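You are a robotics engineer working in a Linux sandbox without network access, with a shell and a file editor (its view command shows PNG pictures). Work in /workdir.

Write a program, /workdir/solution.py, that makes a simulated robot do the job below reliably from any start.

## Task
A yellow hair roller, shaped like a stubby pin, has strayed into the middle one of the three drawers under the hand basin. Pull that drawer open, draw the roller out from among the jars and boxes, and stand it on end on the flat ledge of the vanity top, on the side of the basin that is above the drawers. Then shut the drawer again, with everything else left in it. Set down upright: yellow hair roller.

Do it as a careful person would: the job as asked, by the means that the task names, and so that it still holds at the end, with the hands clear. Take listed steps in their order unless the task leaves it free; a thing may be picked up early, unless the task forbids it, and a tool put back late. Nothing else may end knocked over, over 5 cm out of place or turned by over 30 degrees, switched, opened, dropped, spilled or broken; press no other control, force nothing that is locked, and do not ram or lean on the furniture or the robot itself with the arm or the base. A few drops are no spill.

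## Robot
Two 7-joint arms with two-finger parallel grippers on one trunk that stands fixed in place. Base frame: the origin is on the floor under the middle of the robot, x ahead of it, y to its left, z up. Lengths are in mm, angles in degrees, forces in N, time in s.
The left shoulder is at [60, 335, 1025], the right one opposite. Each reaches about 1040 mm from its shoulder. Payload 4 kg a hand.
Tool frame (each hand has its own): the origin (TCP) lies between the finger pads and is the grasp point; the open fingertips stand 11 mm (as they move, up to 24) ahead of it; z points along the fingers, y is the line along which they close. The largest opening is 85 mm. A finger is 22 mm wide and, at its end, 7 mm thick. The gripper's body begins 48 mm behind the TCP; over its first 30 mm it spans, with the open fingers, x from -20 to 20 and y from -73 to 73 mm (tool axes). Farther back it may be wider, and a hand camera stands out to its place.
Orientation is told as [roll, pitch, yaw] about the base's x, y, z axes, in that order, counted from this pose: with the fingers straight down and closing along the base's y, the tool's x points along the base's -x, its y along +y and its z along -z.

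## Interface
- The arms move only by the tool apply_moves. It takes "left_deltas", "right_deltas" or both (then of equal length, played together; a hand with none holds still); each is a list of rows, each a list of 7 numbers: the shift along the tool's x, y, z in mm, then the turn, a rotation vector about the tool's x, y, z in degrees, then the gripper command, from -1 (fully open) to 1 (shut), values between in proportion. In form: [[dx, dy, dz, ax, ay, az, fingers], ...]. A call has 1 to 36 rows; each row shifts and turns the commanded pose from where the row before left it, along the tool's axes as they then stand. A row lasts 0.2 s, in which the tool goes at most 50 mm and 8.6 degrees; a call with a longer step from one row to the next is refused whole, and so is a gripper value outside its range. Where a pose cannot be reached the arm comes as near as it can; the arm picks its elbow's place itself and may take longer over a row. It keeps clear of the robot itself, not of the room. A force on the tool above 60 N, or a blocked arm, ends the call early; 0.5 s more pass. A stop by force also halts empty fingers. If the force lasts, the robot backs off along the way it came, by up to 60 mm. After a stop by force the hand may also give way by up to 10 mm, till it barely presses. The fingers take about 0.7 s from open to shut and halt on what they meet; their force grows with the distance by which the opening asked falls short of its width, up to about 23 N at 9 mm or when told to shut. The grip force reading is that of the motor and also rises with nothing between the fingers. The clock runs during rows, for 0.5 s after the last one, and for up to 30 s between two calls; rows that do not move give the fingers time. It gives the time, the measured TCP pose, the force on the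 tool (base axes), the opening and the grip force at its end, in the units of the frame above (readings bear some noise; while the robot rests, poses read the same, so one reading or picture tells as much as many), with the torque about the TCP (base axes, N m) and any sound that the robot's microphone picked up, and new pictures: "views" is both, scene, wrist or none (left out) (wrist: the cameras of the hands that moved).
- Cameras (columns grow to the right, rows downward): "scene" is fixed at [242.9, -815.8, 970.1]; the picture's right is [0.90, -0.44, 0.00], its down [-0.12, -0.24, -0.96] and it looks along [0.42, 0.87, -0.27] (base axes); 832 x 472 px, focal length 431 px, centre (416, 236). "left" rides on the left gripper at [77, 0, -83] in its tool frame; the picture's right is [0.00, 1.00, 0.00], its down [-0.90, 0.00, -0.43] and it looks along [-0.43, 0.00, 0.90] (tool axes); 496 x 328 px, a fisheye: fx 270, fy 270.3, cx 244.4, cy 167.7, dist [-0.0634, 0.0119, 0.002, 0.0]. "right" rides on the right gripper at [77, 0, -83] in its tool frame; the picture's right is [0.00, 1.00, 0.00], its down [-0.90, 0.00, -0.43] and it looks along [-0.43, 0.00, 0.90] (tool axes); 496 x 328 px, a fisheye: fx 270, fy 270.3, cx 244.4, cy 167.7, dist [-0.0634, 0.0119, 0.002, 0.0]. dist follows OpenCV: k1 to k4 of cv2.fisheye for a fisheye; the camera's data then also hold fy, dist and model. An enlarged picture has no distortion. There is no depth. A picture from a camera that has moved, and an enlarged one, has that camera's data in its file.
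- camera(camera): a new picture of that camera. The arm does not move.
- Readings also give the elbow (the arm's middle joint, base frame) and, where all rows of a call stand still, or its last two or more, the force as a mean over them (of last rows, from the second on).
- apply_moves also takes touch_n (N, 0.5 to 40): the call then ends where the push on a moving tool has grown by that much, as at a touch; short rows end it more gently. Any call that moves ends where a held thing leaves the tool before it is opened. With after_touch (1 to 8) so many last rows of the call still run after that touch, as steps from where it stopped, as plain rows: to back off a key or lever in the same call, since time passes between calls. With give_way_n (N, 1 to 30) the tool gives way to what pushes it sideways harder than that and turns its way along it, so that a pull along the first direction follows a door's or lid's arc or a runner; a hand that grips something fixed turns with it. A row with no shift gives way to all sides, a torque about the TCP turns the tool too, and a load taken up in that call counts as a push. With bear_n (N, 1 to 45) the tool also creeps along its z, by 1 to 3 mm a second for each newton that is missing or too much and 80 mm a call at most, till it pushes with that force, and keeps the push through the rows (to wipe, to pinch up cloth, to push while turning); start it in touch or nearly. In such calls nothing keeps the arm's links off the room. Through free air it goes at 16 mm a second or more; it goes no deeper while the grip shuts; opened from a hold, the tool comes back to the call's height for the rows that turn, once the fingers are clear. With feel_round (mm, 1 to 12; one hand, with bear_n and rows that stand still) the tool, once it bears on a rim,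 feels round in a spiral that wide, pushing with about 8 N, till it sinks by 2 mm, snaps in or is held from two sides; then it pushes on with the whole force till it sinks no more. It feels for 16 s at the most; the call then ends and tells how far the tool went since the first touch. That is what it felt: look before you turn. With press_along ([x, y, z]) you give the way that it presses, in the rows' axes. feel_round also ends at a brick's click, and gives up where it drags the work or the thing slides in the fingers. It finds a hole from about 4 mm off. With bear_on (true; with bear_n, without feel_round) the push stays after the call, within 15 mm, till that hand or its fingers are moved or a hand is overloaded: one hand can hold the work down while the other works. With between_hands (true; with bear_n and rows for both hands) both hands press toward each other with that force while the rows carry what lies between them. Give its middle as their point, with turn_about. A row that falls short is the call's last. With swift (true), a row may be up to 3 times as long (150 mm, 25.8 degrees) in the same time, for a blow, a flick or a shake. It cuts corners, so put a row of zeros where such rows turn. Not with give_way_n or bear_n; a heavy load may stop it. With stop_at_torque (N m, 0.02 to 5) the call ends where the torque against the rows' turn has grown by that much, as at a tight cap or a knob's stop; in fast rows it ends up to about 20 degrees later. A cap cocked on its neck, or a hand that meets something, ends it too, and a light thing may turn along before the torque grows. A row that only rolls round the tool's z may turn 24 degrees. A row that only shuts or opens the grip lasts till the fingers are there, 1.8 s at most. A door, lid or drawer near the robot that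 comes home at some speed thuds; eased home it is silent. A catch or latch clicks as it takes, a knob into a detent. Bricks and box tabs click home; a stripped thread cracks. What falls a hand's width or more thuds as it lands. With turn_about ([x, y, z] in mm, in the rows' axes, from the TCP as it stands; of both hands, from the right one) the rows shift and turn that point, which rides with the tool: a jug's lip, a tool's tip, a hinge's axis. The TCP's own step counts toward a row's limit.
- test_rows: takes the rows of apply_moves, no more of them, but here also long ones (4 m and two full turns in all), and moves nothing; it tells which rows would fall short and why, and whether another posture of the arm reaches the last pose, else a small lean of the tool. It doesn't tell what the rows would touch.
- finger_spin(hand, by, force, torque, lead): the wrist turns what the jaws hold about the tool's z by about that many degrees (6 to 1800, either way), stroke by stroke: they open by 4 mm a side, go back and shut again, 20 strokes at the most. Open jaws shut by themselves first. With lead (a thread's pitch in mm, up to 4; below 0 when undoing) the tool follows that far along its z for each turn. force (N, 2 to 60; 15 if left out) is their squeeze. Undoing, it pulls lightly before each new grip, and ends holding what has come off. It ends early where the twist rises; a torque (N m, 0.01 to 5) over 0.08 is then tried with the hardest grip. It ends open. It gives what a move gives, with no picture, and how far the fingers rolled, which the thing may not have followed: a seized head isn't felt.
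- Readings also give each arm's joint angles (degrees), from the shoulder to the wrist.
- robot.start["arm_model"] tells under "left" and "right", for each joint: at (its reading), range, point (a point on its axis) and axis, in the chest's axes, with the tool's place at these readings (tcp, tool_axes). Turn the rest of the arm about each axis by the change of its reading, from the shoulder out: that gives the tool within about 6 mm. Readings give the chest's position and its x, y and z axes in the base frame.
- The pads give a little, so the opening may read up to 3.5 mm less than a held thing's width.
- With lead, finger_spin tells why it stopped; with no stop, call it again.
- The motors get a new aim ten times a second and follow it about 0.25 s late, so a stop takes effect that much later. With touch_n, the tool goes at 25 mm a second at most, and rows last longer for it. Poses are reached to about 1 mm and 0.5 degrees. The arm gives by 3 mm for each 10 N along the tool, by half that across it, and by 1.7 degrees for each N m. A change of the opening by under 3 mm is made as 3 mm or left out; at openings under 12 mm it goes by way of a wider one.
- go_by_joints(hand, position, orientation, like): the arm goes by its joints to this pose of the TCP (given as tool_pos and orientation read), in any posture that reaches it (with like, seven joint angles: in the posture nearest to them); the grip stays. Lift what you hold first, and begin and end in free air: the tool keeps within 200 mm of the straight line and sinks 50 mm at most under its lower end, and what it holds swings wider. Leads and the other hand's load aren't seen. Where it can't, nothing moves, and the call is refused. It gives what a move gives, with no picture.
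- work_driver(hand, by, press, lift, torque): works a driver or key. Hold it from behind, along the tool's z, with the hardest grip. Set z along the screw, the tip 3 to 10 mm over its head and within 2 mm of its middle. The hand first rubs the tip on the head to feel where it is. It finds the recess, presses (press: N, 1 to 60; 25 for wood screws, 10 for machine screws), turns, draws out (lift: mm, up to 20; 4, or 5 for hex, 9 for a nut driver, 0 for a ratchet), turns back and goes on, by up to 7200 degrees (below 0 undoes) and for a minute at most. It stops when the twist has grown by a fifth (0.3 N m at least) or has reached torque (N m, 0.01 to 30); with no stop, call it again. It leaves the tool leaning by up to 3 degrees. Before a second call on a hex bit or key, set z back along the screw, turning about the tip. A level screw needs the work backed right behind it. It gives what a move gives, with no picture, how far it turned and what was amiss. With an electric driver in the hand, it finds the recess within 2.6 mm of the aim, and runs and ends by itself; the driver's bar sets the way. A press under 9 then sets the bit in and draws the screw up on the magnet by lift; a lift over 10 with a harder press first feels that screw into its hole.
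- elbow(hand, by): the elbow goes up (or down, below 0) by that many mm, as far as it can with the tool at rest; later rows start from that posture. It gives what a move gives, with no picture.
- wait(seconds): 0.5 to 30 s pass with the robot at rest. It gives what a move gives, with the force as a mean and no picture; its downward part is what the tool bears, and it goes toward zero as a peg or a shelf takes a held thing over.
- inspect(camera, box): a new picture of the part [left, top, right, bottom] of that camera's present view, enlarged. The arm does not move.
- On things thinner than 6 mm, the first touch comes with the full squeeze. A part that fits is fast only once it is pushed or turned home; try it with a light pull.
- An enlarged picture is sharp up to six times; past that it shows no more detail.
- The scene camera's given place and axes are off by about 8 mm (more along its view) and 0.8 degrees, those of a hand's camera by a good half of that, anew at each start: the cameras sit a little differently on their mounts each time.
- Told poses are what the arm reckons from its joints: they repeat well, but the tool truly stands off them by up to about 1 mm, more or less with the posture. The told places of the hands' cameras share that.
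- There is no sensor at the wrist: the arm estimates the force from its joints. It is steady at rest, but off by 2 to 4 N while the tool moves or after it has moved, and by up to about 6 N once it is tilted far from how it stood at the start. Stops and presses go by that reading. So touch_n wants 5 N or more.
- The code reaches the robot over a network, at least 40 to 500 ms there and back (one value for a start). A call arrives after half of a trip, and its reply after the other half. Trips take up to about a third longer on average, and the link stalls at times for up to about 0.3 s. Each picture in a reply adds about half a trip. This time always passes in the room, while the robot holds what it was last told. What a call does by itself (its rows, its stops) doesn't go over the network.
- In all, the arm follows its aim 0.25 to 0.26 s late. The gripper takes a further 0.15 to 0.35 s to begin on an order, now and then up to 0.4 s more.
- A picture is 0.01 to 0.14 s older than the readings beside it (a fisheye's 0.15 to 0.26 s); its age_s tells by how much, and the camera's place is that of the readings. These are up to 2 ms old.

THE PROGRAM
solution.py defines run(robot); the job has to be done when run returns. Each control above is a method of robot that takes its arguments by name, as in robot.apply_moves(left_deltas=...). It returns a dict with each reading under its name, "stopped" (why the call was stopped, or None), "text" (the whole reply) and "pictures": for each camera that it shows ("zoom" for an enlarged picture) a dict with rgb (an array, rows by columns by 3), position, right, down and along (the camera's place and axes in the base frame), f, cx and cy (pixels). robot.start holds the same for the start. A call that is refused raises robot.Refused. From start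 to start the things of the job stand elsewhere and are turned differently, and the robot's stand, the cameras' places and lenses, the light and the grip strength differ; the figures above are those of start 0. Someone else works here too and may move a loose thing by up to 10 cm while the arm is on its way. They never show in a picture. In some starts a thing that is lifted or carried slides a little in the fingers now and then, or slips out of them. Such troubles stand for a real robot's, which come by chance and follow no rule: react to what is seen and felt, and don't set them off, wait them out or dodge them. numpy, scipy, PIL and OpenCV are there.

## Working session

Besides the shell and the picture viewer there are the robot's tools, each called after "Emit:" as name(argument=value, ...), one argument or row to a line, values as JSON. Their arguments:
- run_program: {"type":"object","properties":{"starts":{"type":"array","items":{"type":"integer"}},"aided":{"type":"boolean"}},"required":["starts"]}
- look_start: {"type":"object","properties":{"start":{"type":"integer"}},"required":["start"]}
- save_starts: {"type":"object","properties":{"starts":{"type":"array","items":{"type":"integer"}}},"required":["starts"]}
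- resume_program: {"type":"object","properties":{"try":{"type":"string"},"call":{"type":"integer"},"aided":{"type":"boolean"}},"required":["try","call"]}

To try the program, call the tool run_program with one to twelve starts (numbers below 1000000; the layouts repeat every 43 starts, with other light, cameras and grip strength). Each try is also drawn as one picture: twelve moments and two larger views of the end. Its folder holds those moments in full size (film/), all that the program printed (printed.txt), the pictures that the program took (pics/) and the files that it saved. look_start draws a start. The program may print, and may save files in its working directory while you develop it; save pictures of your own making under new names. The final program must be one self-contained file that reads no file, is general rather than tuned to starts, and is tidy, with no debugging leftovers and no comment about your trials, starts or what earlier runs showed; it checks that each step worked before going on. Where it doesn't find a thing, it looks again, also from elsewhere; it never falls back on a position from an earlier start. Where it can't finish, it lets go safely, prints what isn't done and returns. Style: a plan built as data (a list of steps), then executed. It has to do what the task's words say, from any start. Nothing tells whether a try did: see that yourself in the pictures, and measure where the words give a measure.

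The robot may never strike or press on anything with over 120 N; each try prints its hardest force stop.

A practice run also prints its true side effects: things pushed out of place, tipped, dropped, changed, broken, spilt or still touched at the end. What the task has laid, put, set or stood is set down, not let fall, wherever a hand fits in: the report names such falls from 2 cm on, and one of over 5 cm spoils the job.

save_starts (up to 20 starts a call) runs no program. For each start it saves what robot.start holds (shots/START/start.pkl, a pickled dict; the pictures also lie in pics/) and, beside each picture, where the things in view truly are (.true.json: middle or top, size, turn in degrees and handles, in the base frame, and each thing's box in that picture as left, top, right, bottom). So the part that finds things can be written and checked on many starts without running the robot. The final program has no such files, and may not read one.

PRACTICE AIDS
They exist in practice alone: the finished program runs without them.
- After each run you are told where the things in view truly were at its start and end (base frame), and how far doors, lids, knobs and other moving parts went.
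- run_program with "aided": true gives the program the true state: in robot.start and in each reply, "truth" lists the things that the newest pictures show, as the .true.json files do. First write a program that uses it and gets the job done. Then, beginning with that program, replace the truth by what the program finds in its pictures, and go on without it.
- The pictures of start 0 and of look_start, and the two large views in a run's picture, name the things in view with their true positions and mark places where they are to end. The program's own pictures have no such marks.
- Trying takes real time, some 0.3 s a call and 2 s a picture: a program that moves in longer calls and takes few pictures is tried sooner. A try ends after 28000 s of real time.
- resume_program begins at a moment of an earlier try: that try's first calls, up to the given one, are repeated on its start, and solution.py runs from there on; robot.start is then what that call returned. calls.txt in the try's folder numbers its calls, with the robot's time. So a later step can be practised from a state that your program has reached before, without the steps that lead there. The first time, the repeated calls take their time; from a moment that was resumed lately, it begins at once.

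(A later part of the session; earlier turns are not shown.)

View /tmp/m.png

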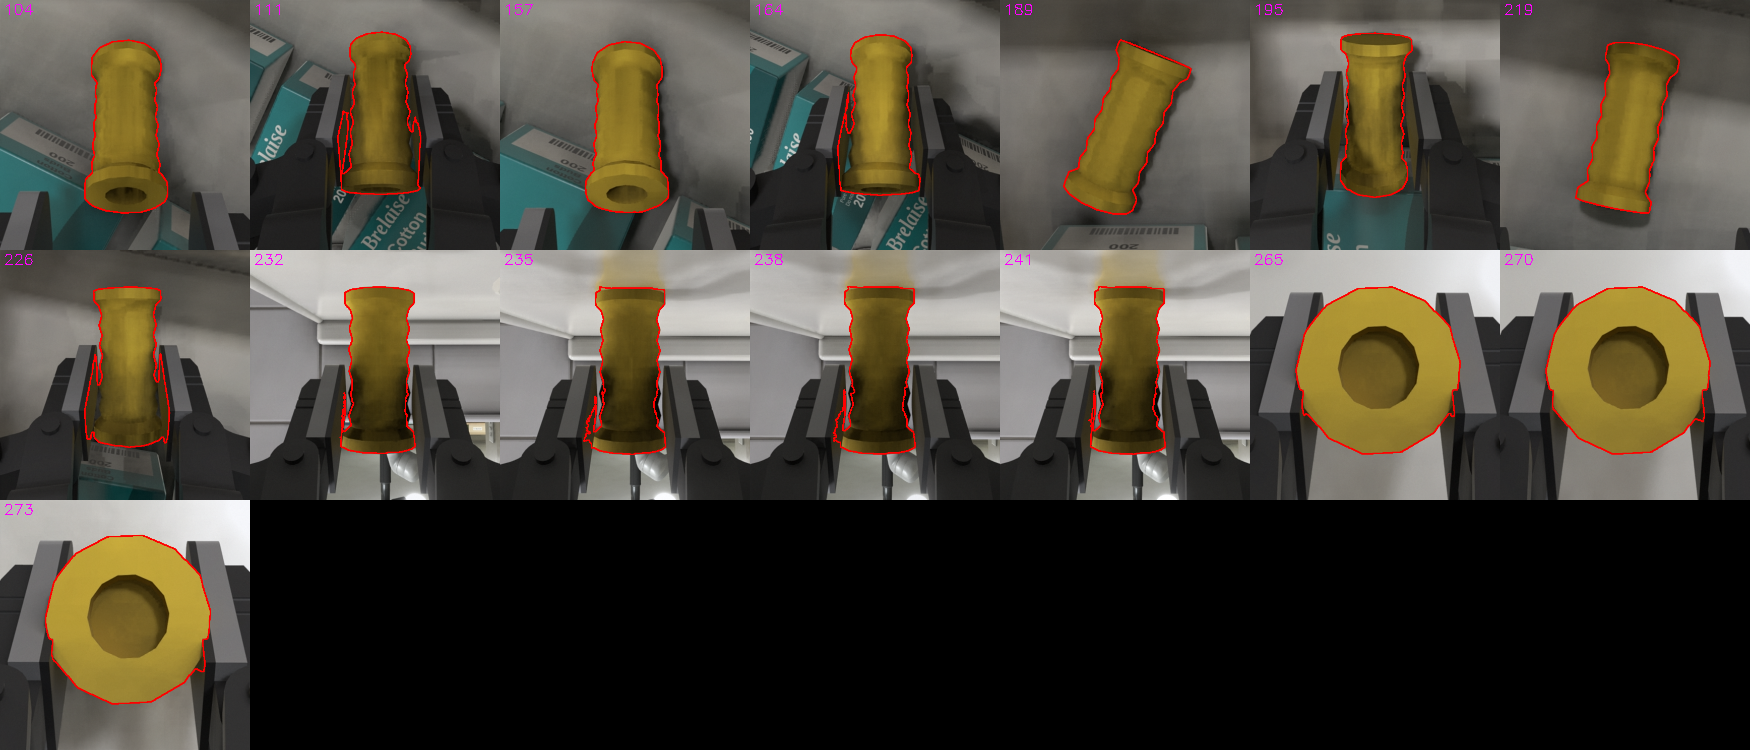

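```bash
cd /workdir && wc -l src/* && cat src/a_head.py src/b_room.py src/c_see.py
```

```text
   65 src/a_head.py
   82 src/b_room.py
  229 src/c_see.py
  156 src/d_plan.py
   88 src/e_hand.py
  327 src/f_steps.py
  947 total
"""Take the yellow hair roller out of the vanity's middle drawer and stand it on the ledge.

The left hand does the work, guided by its own camera; the right hand keeps out of its way.
Lengths are in mm, angles in degrees, places in the robot's base frame.
"""
import itertools
from collections import namedtuple

import cv2
import numpy as np
from scipy.ndimage import map_coordinates
from scipy.optimize import least_squares, minimize
from scipy.spatial.transform import Rotation

X, Y, UP = np.eye(3)

# The left arm: its shoulder, the way from TCP to wrist, and how far the wrist gets from the shoulder.
SHOULDER, HAND_LENGTH, ARM_LENGTH = np.array([60.0, 335.0, 1025.0]), 309.5, 732.0
OPEN = 85.0

# The roller: a spool with a hollow in its upper end.
ROLLER_RADIUS, ROLLER_HALF, WAIST_RADIUS, FLANGE = 13.8, 28.5, 11.3, 4.7

# The vanity's knobs, and its measures from the middle drawer's knob.
KNOB_RADIUS, KNOB_HEIGHT, KNOB_SPACING = 16.0, 371.0, 209.0
TRAVEL, DRAWER_FLOOR, TOP = 288.0, -81.0, 409.0
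LEDGE_SPOT = np.array([105.0, -128.0, TOP])
DRAWER_SPOT = np.array([165.0, -90.0, DRAWER_FLOOR])

Pose = namedtuple("Pose", "place axes")
Roller = namedtuple("Roller", "centre axis")  # the axis points to the hollow end


class Trouble(Exception):
    """A step did not work."""


def unit(v):
    v = np.asarray(v, float)
    return v / np.maximum(np.linalg.norm(v, axis=-1, keepdims=True), 1e-9)


def turn(axis, degrees):
    return Rotation.from_rotvec(np.multiply.outer(np.radians(degrees), unit(axis))).as_matrix()


def tool_axes(roll, pitch, yaw):
    """The tool's axes, as columns, for an orientation as the robot tells it."""
    return Rotation.from_euler("xyz", [roll, pitch, yaw], degrees=True).as_matrix() @ np.diag([-1.0, 1.0, -1.0])


def angle_between(a, b):
    return np.degrees(np.arccos(np.clip(np.sum(unit(a) * unit(b), axis=-1), -1, 1)))


def across_axis(axis):
    """Two directions at right angles to the axis; the first one is level."""
    level = unit(np.cross(UP, axis)) if abs(axis[2]) < 0.999 else unit(np.cross(axis, X))
    return np.array([level, np.cross(axis, level)])


def grid(*values):
    return np.array(list(itertools.product(*values)), float)


# ---------------------------------------------------------------- the hand and the room

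def linkage(opening):
    """The y and z of a finger's tip and of its joints, from the pad back to the palm."""
    angle = np.arccos((opening / 2 - 5.7) / 57.5) - np.radians(49.9)
    sin, cos = np.sin(angle), np.cos(angle)
    follower = np.array([opening / 2 + 7.5, 37 * sin + 44 * cos - 77.5])
    driver = [30.6 + 31.5 * cos + 4.1 * sin, 31.5 * sin - 4.1 * cos - 83.5]
    return np.array([follower + [-7.5, 44.5], follower, follower + [18, -6.5], driver, [30.6, -83.5]])


def balls(points, radius):
    return np.c_[points, np.full(len(points), radius)]


def block(low, high, spacing, radius=0.0):
    """Balls that fill a box."""
    spans = [(a + radius, b - radius) for a, b in zip(low, high)]
    return balls(grid(*(np.linspace(a, b, int(np.ceil((b - a) / spacing)) + 1) for a, b in spans)), radius)


def hand_shape(opening, closed=None):
    """The hand as balls in tool axes, with the room that the fingertips need as they shut."""
    joints = linkage(opening)
    side, tip = joints[0, 0], linkage(closed or opening)[0, 1]
    links = np.vstack([np.linspace(a, b, 4) for a, b in zip(joints[1:], joints[2:])])
    finger = np.vstack([block([-11, side, tip - 40], [11, side + 7, tip], 7.5, 3.5),
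                        balls(grid([-11, 11], [side, side + 7], [tip]), 0.0),
                        *(balls(np.c_[np.full(len(links), x), links], 9.0) for x in (-7, 7))])
    return np.vstack([finger, finger * [1, -1, 1, 1],
                      block([-20, -36, -90], [20, 36, -48], 30, 10.0),
                      balls(np.linspace(-105 * UP, -255 * UP, 7), 40.0),
                      balls(np.linspace(-275 * UP, -335 * UP, 3), 52.0),
                      block([-56, -15, -120], [-32, 15, -83], 25, 4.0),
                      block([40, -15, -125], [100, 15, -86], 25, 4.0),
                      block([35, -52, -175], [78, 52, -137], 32, 6.0)])


def box_distance(points, low, high):
    x, y, z = (np.maximum(low[i] - points[..., i], points[..., i] - high[i]) for i in range(3))
    outside = np.sqrt(np.maximum(x, 0) ** 2 + np.maximum(y, 0) ** 2 + np.maximum(z, 0) ** 2)
    return outside + np.minimum(np.maximum(np.maximum(x, y), z), 0)


class Room:
    """The vanity with its middle drawer pulled out, as boxes."""

    CABINET = [[10, -207, -371], [455, 560, TOP]]
    BASIN, BASIN_RADII = np.array([210.0, 160.0, TOP]), np.array([152.0, 207.0, 122.0])
    FITTINGS = [[[-10, -16, 193], [23, 16, 225]],  # the top drawer's knob
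                [[305, 135, TOP], [455, 205, 525]],  # the tap
                [[430, -207, TOP], [500, 560, 1400]]]  # the back wall
    DRAWER = [[[-10, -16, -16], [23, 16, 16]], [[23, -172, -110], [48, 172, 101]],
              [[23, -168, -110], [400, -152, 61]], [[23, 152, -110], [400, 168, 61]],
              [[23, -168, -110], [400, 168, DRAWER_FLOOR]]]

    def __init__(self, knob):
        self.knob, self.open_knob = knob, knob - TRAVEL * X
        self.boxes = [*(knob + np.array(self.FITTINGS)), *(self.open_knob + np.array(self.DRAWER))]
        self.contents = []

    def distance(self, points):
        """How far the points are from anything solid."""
        local = points - self.knob
        basin = (1 - np.linalg.norm((local - self.BASIN) / self.BASIN_RADII, axis=-1)) * self.BASIN_RADII.min()
        nearest = np.maximum(box_distance(local, *self.CABINET), basin)
        for low, high in self.boxes + self.contents:
            nearest = np.minimum(nearest, box_distance(points, low, high))
        return nearest

    def clearance(self, places, axes, shape):
        """The least distance of the shape from anything solid, for each of the tool's poses."""
        points = places[:, None] + shape[:, :3] @ np.swapaxes(axes, 1, 2)
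        return (self.distance(points) - shape[:, 3]).min(axis=1)

    def support_under(self, point):
        """The height of the flat face under the point."""
        boxes = self.boxes + self.contents + [self.knob + np.array(self.CABINET)]
        return max((high[2] for low, high in boxes if high[2] < point[2]
                    and np.all(low[:2] < point[:2]) and np.all(point[:2] < high[:2])), default=0.0)


# ---------------------------------------------------------------- seeing

class View:
    """A picture with its camera."""

    def __init__(self, picture, correction=0.0):
        self.rgb = cv2.GaussianBlur(picture["rgb"].astype(np.float32), (0, 0), 0.7)
        self.position = np.asarray(picture["position"], float) + correction
        self.axes = np.array([picture[k] for k in ("right", "down", "along")], float)
        self.focal = np.array([picture["f"], picture.get("fy", picture["f"])])
        self.centre = np.array([picture["cx"], picture["cy"]]) - 0.5
        self.dist = picture["dist"] if picture.get("model") == "fisheye" else None

    def _stretch(self, angle):
        return 1 + sum(k * angle ** (2 * i + 2) for i, k in enumerate(self.dist))

    def project(self, points):
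        local = (np.asarray(points, float) - self.position) @ self.axes.T
        side, ahead = local[..., :2], local[..., 2:]
        if self.dist is None:
            return self.centre + self.focal * side / np.maximum(ahead, 1e-6)
        angle = np.minimum(np.arctan2(np.linalg.norm(side, axis=-1, keepdims=True), ahead), 1.6)
        return self.centre + self.focal * unit(side) * angle * self._stretch(angle)

    def rays(self, pixels):
        side = (np.asarray(pixels, float) - self.centre) / self.focal
        size = np.linalg.norm(side, axis=-1, keepdims=True)
        angle = np.arctan(size)
        if self.dist is not None:
            for _ in range(8):
                angle = size / self._stretch(angle)
        return np.concatenate([unit(side) * np.sin(angle), np.cos(angle)], axis=-1) @ self.axes

    def sample(self, channel, points):
        """The channel's values where the points appear; nan outside the picture."""
        pixels = self.project(points)
        return map_coordinates(channel, [pixels[..., 1], pixels[..., 0]], order=1, cval=np.nan)

    def log_grey(self):
        return np.log(self.rgb.mean(axis=2) + 8)

    def warmth(self):
        red, green, blue = np.moveaxis(self.rgb, 2, 0)
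        return ((red + green) / 2 - blue) / ((red + green + blue) / 3 + 25)

    def yellowness(self):
        red, green, blue = np.moveaxis(self.rgb, 2, 0)
        return (np.minimum(red, green) - blue - np.abs(red - 1.15 * green) / 2) / (np.maximum(red, green) + 15)

    def has_hue(self, low, high):
        hue, saturation, _ = np.moveaxis(cv2.cvtColor(self.rgb / 255, cv2.COLOR_RGB2HSV), 2, 0)
        return ((low < hue) & (hue < high) & (saturation > 0.3)).astype(np.float32)


def climb(score, tries, step):
    """The best of the tries, refined, with its score."""
    first = tries[np.argmax(score(tries))]
    simplex = np.vstack([first, first + step * np.eye(len(first))])
    best = minimize(lambda p: -score(p[None])[0], first, method="Nelder-Mead",
                    options=dict(initial_simplex=simplex, xatol=0.05, fatol=1e-5))
    return best.x, -best.fun


def camera_offset(view, tcp, axes, opening):
    """How far the hand camera sits from its told place (tool axes), by the edges of the open pads."""
    along = np.linspace(0.1, 0.9, 12)[:, None]
    tip = linkage(opening)[0, 1]
    edges, outward = [], []
    for y in (-opening / 2, opening / 2):
        corner = np.array([-11.0, y, tip])
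        edges += [corner + along * 22 * X, corner - along * 34 * UP]
        outward += [np.tile(UP, (12, 1)), np.tile(-X, (12, 1))]
    edges, outward = np.vstack(edges), np.vstack(outward) * 1.5
    grey = view.log_grey()

    def score(offsets):
        light, dark = (view.sample(grey, tcp + (edges + s * outward - offsets[:, None]) @ axes.T) for s in (1, -1))
        return np.nan_to_num(np.tanh(light - dark)).mean(axis=1)

    steps = np.arange(-15, 15.1, 1.5)
    offset, contrast = climb(score, grid(steps, steps, steps), 1.0)
    return offset if contrast > 0.15 else None


def knob_contrast(view, warmth, places, height, inner, outer):
    """How much warmer in colour a knob's head at each place would be than the drawer front round it."""
    centres = np.c_[places, np.full(len(places), height)]
    ring = turn(X, np.arange(0, 360, 15)) @ Y
    head, front = (view.sample(warmth, centres[:, None] + radius * ring) for radius in (inner, outer))
    return np.nan_to_num(np.clip(head - front, -0.12, 0.12)).mean(axis=1)


def find_knob_column(view):
    """The middle one of three knobs that stand one above the other, or None."""
    warmth = view.warmth()

    def score(places):
        each = [knob_contrast(view, warmth, places, KNOB_HEIGHT + i * KNOB_SPACING, 7, 30) for i in (-1, 0, 1)]
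        return np.mean(each, axis=0) + np.min(each, axis=0)

    place, contrast = climb(score, grid(np.arange(520, 950, 6), np.arange(-300, 450, 5)), 3.0)
    return np.r_[place, KNOB_HEIGHT] if contrast > 0.06 else None


def find_knob(view, guess, within):
    """The middle of the knob's head, by its outline, at most so far in x from the guess; or None."""
    warmth = view.warmth()

    def score(places):
        return np.mean([knob_contrast(view, warmth, places, KNOB_HEIGHT, KNOB_RADIUS - gap, KNOB_RADIUS + gap)
                        for gap in (1.0, 2.5)], axis=0)

    place, contrast = climb(score, guess[:2] + grid(np.arange(-within, within, 2), np.arange(-24, 25, 2)), 1.5)
    return np.r_[place, KNOB_HEIGHT] if contrast > 0.025 else None


def find_contents(views, room):
    """Boxes round the teal cartons and the blue-lidded jars, whose tops most views show at the same place."""
    xs, ys = np.arange(48, 312, 3), np.arange(-150, 151, 3)
    boxes = []
    for hues, height in (((150, 198), 40), ((202, 240), 71)):
        tops = room.open_knob + grid(xs, ys, [DRAWER_FLOOR + height])
        shown = np.array([view.sample(view.has_hue(*hues), tops) for view in views])
        seen = np.nansum(shown, axis=0) > 0.55 * np.isfinite(shown).sum(axis=0)
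        mask = cv2.morphologyEx(seen.reshape(len(xs), -1).astype(np.uint8), cv2.MORPH_CLOSE, np.ones((3, 3), np.uint8))
        count, labels = cv2.connectedComponents(mask)
        patches = [tops[labels.ravel() == label] for label in range(1, count)]
        boxes += [np.array([p.min(axis=0) - [4, 4, height], p.max(axis=0) + [4, 4, 0]]) for p in patches if len(p) > 40]
    return boxes


# ---------------------------------------------------------------- seeing the roller

Sighting = namedtuple("Sighting", "view rays")  # rays through the roller's outline


def yellow_patch(view, zone):
    """The outline, in pixels, of the largest yellow patch that may lie in the zone (a box); or None."""
    mask = cv2.morphologyEx((view.yellowness() > 0.28).astype(np.uint8), cv2.MORPH_CLOSE, np.ones((3, 3), np.uint8))
    patches = cv2.findContours(mask, cv2.RETR_EXTERNAL, cv2.CHAIN_APPROX_NONE)[0]
    for patch in sorted(patches, key=cv2.contourArea, reverse=True):
        pixels = patch[:, 0].astype(float)
        sight_line = view.position + np.arange(40, 900, 5)[:, None] * view.rays(pixels.mean(axis=0))
        if cv2.contourArea(patch) > 30 and box_distance(sight_line, *zone).min() < 0:
            return pixels
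    return None


def ring_distance(along, across, half, radius):
    along, across = np.abs(along) - half, across - radius
    return np.hypot(np.maximum(along, 0), np.maximum(across, 0)) + np.minimum(np.maximum(along, across), 0)


def outline_misses(roller, origin, rays):
    """By how much each ray passes the spool (above 0) or cuts into it (below 0)."""
    depths = (rays @ (roller.centre - origin))[:, None] + np.arange(-34, 34.1, 1.0)
    points = origin - roller.centre + depths[..., None] * rays[:, None]
    along = points @ roller.axis
    across = np.sqrt(np.maximum(np.sum(points ** 2, axis=-1) - along ** 2, 0))
    waist = ring_distance(along, across, ROLLER_HALF, WAIST_RADIUS)
    flanges = ring_distance(np.abs(along) - ROLLER_HALF + FLANGE / 2, across, FLANGE / 2, ROLLER_RADIUS)
    return np.minimum(waist, flanges).min(axis=1)


def fit_roller(sightings, guess, shifts, turns=(), stiffness=0.0):
    """The guess, shifted and its axis swung along the given directions till it fits the outlines; and the misfit."""
    shifts, turns = np.reshape(shifts, (-1, 3)), np.reshape(turns, (-1, 3))
    # Each camera may stand a little off its told place, at a price.
    prices = np.repeat([stiffness, 3 * stiffness, 0.7], [len(shifts), len(turns), 3 * len(sightings)])

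    def unpack(values):
        shift, swing, slack = np.split(values, [len(shifts), len(shifts) + len(turns)])
        return Roller(guess.centre + shift @ shifts, unit(guess.axis + swing @ turns / ROLLER_HALF)), slack.reshape(-1, 3)

    def residuals(values):
        roller, slacks = unpack(values)
        misses = np.concatenate([outline_misses(roller, view.position + slack, rays)
                                 for (view, rays), slack in zip(sightings, slacks)])
        # Where something hides a part of the roller, the outline cuts in: that counts for little.
        return np.r_[np.where(misses < 0, 0.8 * np.tanh(misses / 0.8), misses), prices * values]

    def slopes(values):
        return np.transpose([residuals(values + step) for step in 0.2 * np.eye(len(values))] - residuals(values)) / 0.2

    fit = least_squares(residuals, np.zeros(len(prices)), slopes, loss="soft_l1", x_scale=3.0, max_nfev=25)
    return unpack(fit.x)[0], np.sqrt(np.mean(fit.fun ** 2))


def freedoms(roller):
    """The directions in which a roller that stands, lies or leans can shift, and those in which its axis can swing."""
    if abs(roller.axis[2]) > 0.9999:
        return [X, Y], []
    if abs(roller.axis[2]) < 0.0001:
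        return [X, Y], across_axis(roller.axis)[:1]
    return np.eye(3), across_axis(roller.axis)


def locate_roller(room, sightings):
    """The roller's pose from its outlines in two or more views, and the misfit."""
    normals = [np.eye(3) - np.outer(d, d) for d in (unit(rays.mean(axis=0)) for _, rays in sightings)]
    centre = np.linalg.solve(sum(normals), sum(n @ view.position for n, (view, _) in zip(normals, sightings)))
    axes = [UP, *(turn(UP, np.arange(0, 180, 20)) @ X), *(turn(UP, np.arange(0, 360, 30)) @ unit(X + UP))]
    guesses = sorted((Roller(centre, axis) for axis in axes),
                     key=lambda g: sum(np.abs(outline_misses(g, view.position, rays)).mean() for view, rays in sightings))
    roller, misfit = min((fit_roller(sightings, g, np.eye(3), across_axis(g.axis)) for g in guesses[:4]), key=lambda f: f[1])
    for axis, height in ((UP, ROLLER_HALF), (unit(roller.axis * [1, 1, 0]), ROLLER_RADIUS)):
        resting = Roller(np.r_[roller.centre[:2], room.support_under(roller.centre) + height], axis)
        if abs(axis @ roller.axis) > np.cos(np.radians(8)) and abs(resting.centre[2] - roller.centre[2]) < 9:
            roller, misfit = fit_roller(sightings, resting, *freedoms(resting))
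    return with_hollow_ahead(roller, sightings), misfit


def with_hollow_ahead(roller, sightings):
    """The roller with its axis toward the hollow end, as far as the views show an end."""
    ring = turn(roller.axis, np.arange(0, 360, 20)) @ across_axis(roller.axis)[0]
    vote = 0.0
    for sighting in sightings:
        view = sighting.view
        toward = unit(view.position - roller.centre)
        end = np.sign(toward @ roller.axis)
        face = fit_roller([sighting], roller, across_axis(toward))[0].centre + end * ROLLER_HALF * roller.axis
        facing = end * roller.axis @ unit(view.position - face)
        rim, middle, grey = face + 10 * ring, face + np.vstack([2.5 * ring, 5 * ring]), view.log_grey()
        if facing > 0.2 and np.mean(view.sample(view.yellowness(), rim) > 0.28) > 0.8:
            darker = np.nanmedian(view.sample(grey, rim)) - np.nanpercentile(view.sample(grey, middle), 25)
            vote += end * facing * (darker - 0.14)
    return Roller(roller.centre, -roller.axis) if vote < 0 else roller
```

```bash
cd /workdir && cat src/d_plan.py src/e_hand.py
```

```text
# ---------------------------------------------------------------- planning grips

# A way to hold the roller: how it lies in tool axes before and after the fingers shut.
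Hold = namedtuple("Hold", "before after opening width cost")


def lean_and_heading(axes):
    """The tool's lean from straight down (a rotation vector) and its heading within the wrist's range."""
    fingers = axes[..., 2]
    lean = unit(np.cross(-UP, fingers)) * np.radians(angle_between(-UP, fingers))[..., None]
    upright = Rotation.from_rotvec(-lean).as_matrix() @ axes
    return lean, (np.degrees(np.arctan2(-upright[..., 0, 1], upright[..., 1, 1])) + 45) % 360 - 45


def side_hold(angle, depth, rise, skew, margin):
    """The pads on the roller's sides, the hand at an angle to its axis; None if they would cover too little."""
    axis = turn(Y, -angle) @ -UP
    skewed = unit(axis + np.tan(np.radians(skew)) * Y)
    along = np.arange(-ROLLER_HALF, ROLLER_HALF)[:, None] - rise
    line, skewed_line = depth * UP + along * axis, depth * UP + along * skewed
    covered = np.sum((np.abs(line[:, 0]) < 11) & (line[:, 2] < 23) & (line[:, 2] > -13))
    opening = 2 * (ROLLER_RADIUS + margin + np.abs(skewed_line[np.abs(skewed_line[:, 0]) < 17, 1]).max())
    cost = 0.35 * max(32 - covered, 0) + 0.3 * abs(rise) + 0.25 * (depth - 8) + 0.7 * abs(skew) + 0.5 * (10 - margin)
    before, after = (Roller(depth * UP - rise * a, a) for a in (skewed, axis))
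    return Hold(before, after, opening, 2 * ROLLER_RADIUS, cost) if covered >= 16 else None


def end_hold(depth, side, margin):
    """The pads on the roller's ends."""
    roller = Roller(depth * UP, side * Y)
    return Hold(roller, roller, 2 * (ROLLER_HALF + margin), 2 * ROLLER_HALF, 0.4 * depth + 0.5 * (10 - margin))


def all_holds():
    angles, margins = [*range(-165, 180, 15), 37, 52, 68], (4, 10)
    holds = [side_hold(*p) for p in itertools.product(angles, (8, 14, 19), (-6, 2, 10, 17), (-22, -11, 0, 11, 22), margins)]
    holds += [end_hold(*p) for p in itertools.product((12, 19), (-1, 1), margins)]
    return sorted(filter(None, holds), key=lambda hold: hold.cost)


def poses_for(held, roller):
    """The tool's poses, all round the roller's axis, that bring a roller so held to that place."""
    across = unit(np.cross(held.axis, X if abs(held.axis[1]) > 0.7 else np.cross(Y, held.axis)))
    in_tool = np.array([held.axis, across, np.cross(held.axis, across)])
    in_room = np.vstack([roller.axis, across_axis(roller.axis)]).T
    axes = turn(roller.axis, np.arange(0, 360, 7.5)) @ in_room @ in_tool
    return roller.centre - axes @ held.centre, axes


def rated_poses(room, held, roller, shape):
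    """Pairs of cost and pose, the best first; cheap where the hand has room and the arm is at ease."""
    places, axes = poses_for(held, roller)
    stretch = np.linalg.norm(places - HAND_LENGTH * axes[..., 2] - SHOULDER, axis=1)
    twist = np.abs(lean_and_heading(axes)[1] - 135)
    able = (stretch < ARM_LENGTH) & (stretch > 300) & (axes[:, 2, 2] < -0.2) & (twist < 170)
    places, axes, stretch, twist = places[able], axes[able], stretch[able], twist[able]
    clear = np.maximum(room.clearance(places, axes, shape), 0)
    costs = 40 * np.exp(-clear / 4) + np.maximum(stretch - 680, 0) ** 2 / 200 + twist / 40
    return [(costs[i], Pose(places[i], axes[i])) for i in np.argsort(costs) if clear[i] > 1]


def standing_goal(room):
    return Roller(room.knob + LEDGE_SPOT + ROLLER_HALF * UP, UP)


def rated_grips(room, roller, must_stand=False):
    """Triples of cost, hold and pose, the best first. A hold that cannot stand the roller up costs extra."""
    grips, best = [], np.inf
    for hold in all_holds():
        if hold.cost > best + 3:
            break
        shape = hand_shape(hold.opening, hold.width)
        poses = rated_poses(room, hold.before, roller, shape)
        stands = rated_poses(room, hold.after, standing_goal(room), shape) if poses else []
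        if poses and (stands or not must_stand):
            extra = hold.cost + (stands[0][0] if stands else 40)
            grips += [(cost + extra, hold, pose) for cost, pose in poses]
            best = min(best, poses[0][0] + extra)
    return sorted(grips, key=lambda grip: grip[0])


def rated_releases(room, held, shape):
    """Pairs of pose and goal for setting the roller down: standing on the ledge, else lying where a better grip can be had."""
    goal = standing_goal(room)
    yield from ((pose, goal) for _, pose in rated_poses(room, held, goal, shape))
    goals = [Roller(spot + ROLLER_RADIUS * UP, axis) for axis in turn(UP, np.arange(0, 360, 20)) @ X
             for spot in (room.knob + LEDGE_SPOT, room.open_knob + DRAWER_SPOT)]
    options = [(*poses[0], goal) for goal in goals if (poses := rated_poses(room, held, goal, shape))]
    for _, pose, goal in sorted(options, key=lambda option: option[0]):
        if rated_grips(room, goal, must_stand=True):
            yield pose, goal


# ---------------------------------------------------------------- planning ways

def shifted(pose, by):
    return Pose(pose.place + by, pose.axes)


def backed_off(pose, distance=70.0):
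    return shifted(pose, -distance * pose.axes[:, 2])


def raised_to(pose, z):
    return shifted(pose, max(z - pose.place[2], 0) * UP)


def blend(a, b, share):
    """The pose that share of the way from a to b; the wrist turns within its range."""
    (lean_a, heading_a), (lean_b, heading_b) = lean_and_heading(a.axes), lean_and_heading(b.axes)
    lean = Rotation.from_rotvec(lean_a + share * (lean_b - lean_a)).as_matrix()
    return Pose(a.place + share * (b.place - a.place), lean @ tool_axes(0, 0, heading_a + share * (heading_b - heading_a)))


def swing_between(a, b):
    """No less than the angle through which the tool turns from a to b."""
    (lean_a, heading_a), (lean_b, heading_b) = lean_and_heading(a.axes), lean_and_heading(b.axes)
    return np.degrees(np.linalg.norm(lean_b - lean_a)) + abs(heading_b - heading_a)


def subdivide(way, step, swing):
    """The way as poses that lie at most a step and a swing apart."""
    poses = [way[0]]
    for a, b in zip(way, way[1:]):
        count = int(np.ceil(max(np.linalg.norm(b.place - a.place) / step, swing_between(a, b) / swing) - 1e-6))
        poses += [blend(a, b, (i + 1) / count) for i in range(count)]
    return poses


def possible_ways(room, start, goal):
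    """Ways from start to goal. Between drawer and top they rise over the drawer, so that nothing can fall to the floor."""
    front, back = sorted((start, goal), key=lambda pose: pose.place[0])
    if front.place[0] < room.knob[0] - 30 < back.place[0]:
        for rise, shares in itertools.product((65, 130), ((0, 0), (0, 0.5), (0, 1), (0.5, 0.5), (0.5, 1), (1, 1))):
            ends = raised_to(front, room.knob[2] + 150), raised_to(back, room.knob[2] + TOP + rise)
            shaft = [Pose(np.r_[(room.open_knob + DRAWER_SPOT)[:2], end.place[2]], blend(front, back, share).axes)
                     for end, share in zip(ends, shares)]
            way = [front, ends[0], *shaft, ends[1], back]
            yield way if front is start else way[::-1]
    else:
        yield [start, goal]
        for z in max(start.place[2], goal.place[2]) + np.array([0, 60, 130]):
            yield [start, raised_to(start, z), raised_to(goal, z), goal]


def clear_ways(room, start, goal, shape):
    """The ways on which the shape touches nothing, the shortest and roomiest first."""
    rated = []
    for way in possible_ways(room, start, goal):
        places, axes = map(np.array, zip(*subdivide(way, 12, 3)))
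        clear = room.clearance(places, axes, shape)
        if clear.min() > min(6, clear[0] - 0.5, clear[-1] - 0.5):
            rated.append((np.sum(1 + 20 * np.exp(-np.maximum(clear, 0) / 6)), way[1:]))
    return [way for _, way in sorted(rated, key=lambda pair: pair[0])]


# ---------------------------------------------------------------- driving a hand

class Hand:
    """One arm with its gripper and camera. A move that does not end as asked raises Trouble."""

    def __init__(self, robot, side):
        self.robot, self.side, self.reading = robot, side, robot.start
        self.asked_opening = OPEN
        self.camera_offset = None

    @property
    def pose(self):
        return Pose(np.array(self.reading[f"{self.side}_tool_pos"], float), tool_axes(*self.reading[f"{self.side}_orientation"]))

    @property
    def opening(self):
        return float(np.clip(self.reading[f"{self.side}_width"], 0, OPEN))

    def is_holding(self):
        return self.asked_opening == 0 and self.opening > 12

    def _rows(self, poses):
        grip = np.interp(self.asked_opening, [0, 1, OPEN], [1, 0.99, -1])
        rows = [[*a.axes.T @ (b.place - a.place), *Rotation.from_matrix(a.axes.T @ b.axes).as_rotvec(degrees=True), grip]
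                for a, b in zip(poses, poses[1:])]
        return {f"{self.side}_deltas": np.array(rows).tolist()}

    def can_follow(self, way):
        poses = subdivide([self.pose, *way], 150, 30)
        return len(poses) < 2 or "fall short" not in self.robot.test_rows(**self._rows(poses[:37]))["text"]

    def miss(self, goal):
        return np.linalg.norm(self.pose.place - goal.place)

    def push(self, *way, step, **options):
        """Go through the poses, against a load if need be. Tells whether a touch (touch_n) ended the move."""
        poses = subdivide([self.pose, *way], step, 7.0)[1:]
        for first in range(0, len(poses), 36):
            part = poses[first:first + 36]
            self.reading = self.robot.apply_moves(**self._rows([self.pose, *part]), **options)
            stopped = self.reading["stopped"]
            if stopped and "as much as was asked" in stopped:
                return True
            if stopped or self.miss(part[-1]) > 20:
                raise Trouble(stopped or "the arm fell short")
        return False

    def move(self, *way, step=40.0):
        """Go through the poses in free air, and make up for what is left at the end."""
        self.push(*way, step=step)
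        if self.miss(way[-1]) > 2.5:
            self.push(way[-1], step=10)
        if self.miss(way[-1]) > 6:
            raise Trouble("the hand did not get to its goal")

    def go_by_joints(self, place, orientation, like):
        self.reading = self.robot.go_by_joints(hand=self.side, position=place, orientation=orientation, like=like)
        if self.reading["stopped"]:
            raise Trouble(self.reading["stopped"])

    def fingers(self, opening):
        if opening != self.asked_opening:
            self.asked_opening = opening
            self.reading = self.robot.apply_moves(**self._rows([self.pose, self.pose]))

    def _view(self, picture):
        return View(picture, 0.0 if self.camera_offset is None else self.pose.axes @ self.camera_offset)

    def look(self):
        return self._view(self.robot.camera(camera=self.side)["pictures"][self.side])

    def zoom(self, view, middle, half):
        """An enlargement of the square of pixels round the middle."""
        size = view.rgb.shape[1::-1]
        box = np.clip([middle - half, middle + half], 0, size).astype(int).ravel().tolist()
        return self._view(self.robot.inspect(camera=self.side, box=box)["pictures"]["zoom"])

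    def sight_roller(self, view, zone):
        """A sharp outline of the roller, if the view shows all of it in the zone; else None."""
        pixels = yellow_patch(view, zone)
        size = np.array(view.rgb.shape[1::-1])
        if pixels is None or pixels.min() < 2 or np.any(pixels.max(axis=0) > size - 3):
            return None
        zoom = self.zoom(view, (pixels.min(axis=0) + pixels.max(axis=0)) / 2, max(0.7 * np.ptp(pixels, axis=0).max(), 42))
        pixels = yellow_patch(zoom, zone)
        return None if pixels is None else Sighting(zoom, zoom.rays(pixels[np.linspace(0, len(pixels) - 1, 70).astype(int)]))
```

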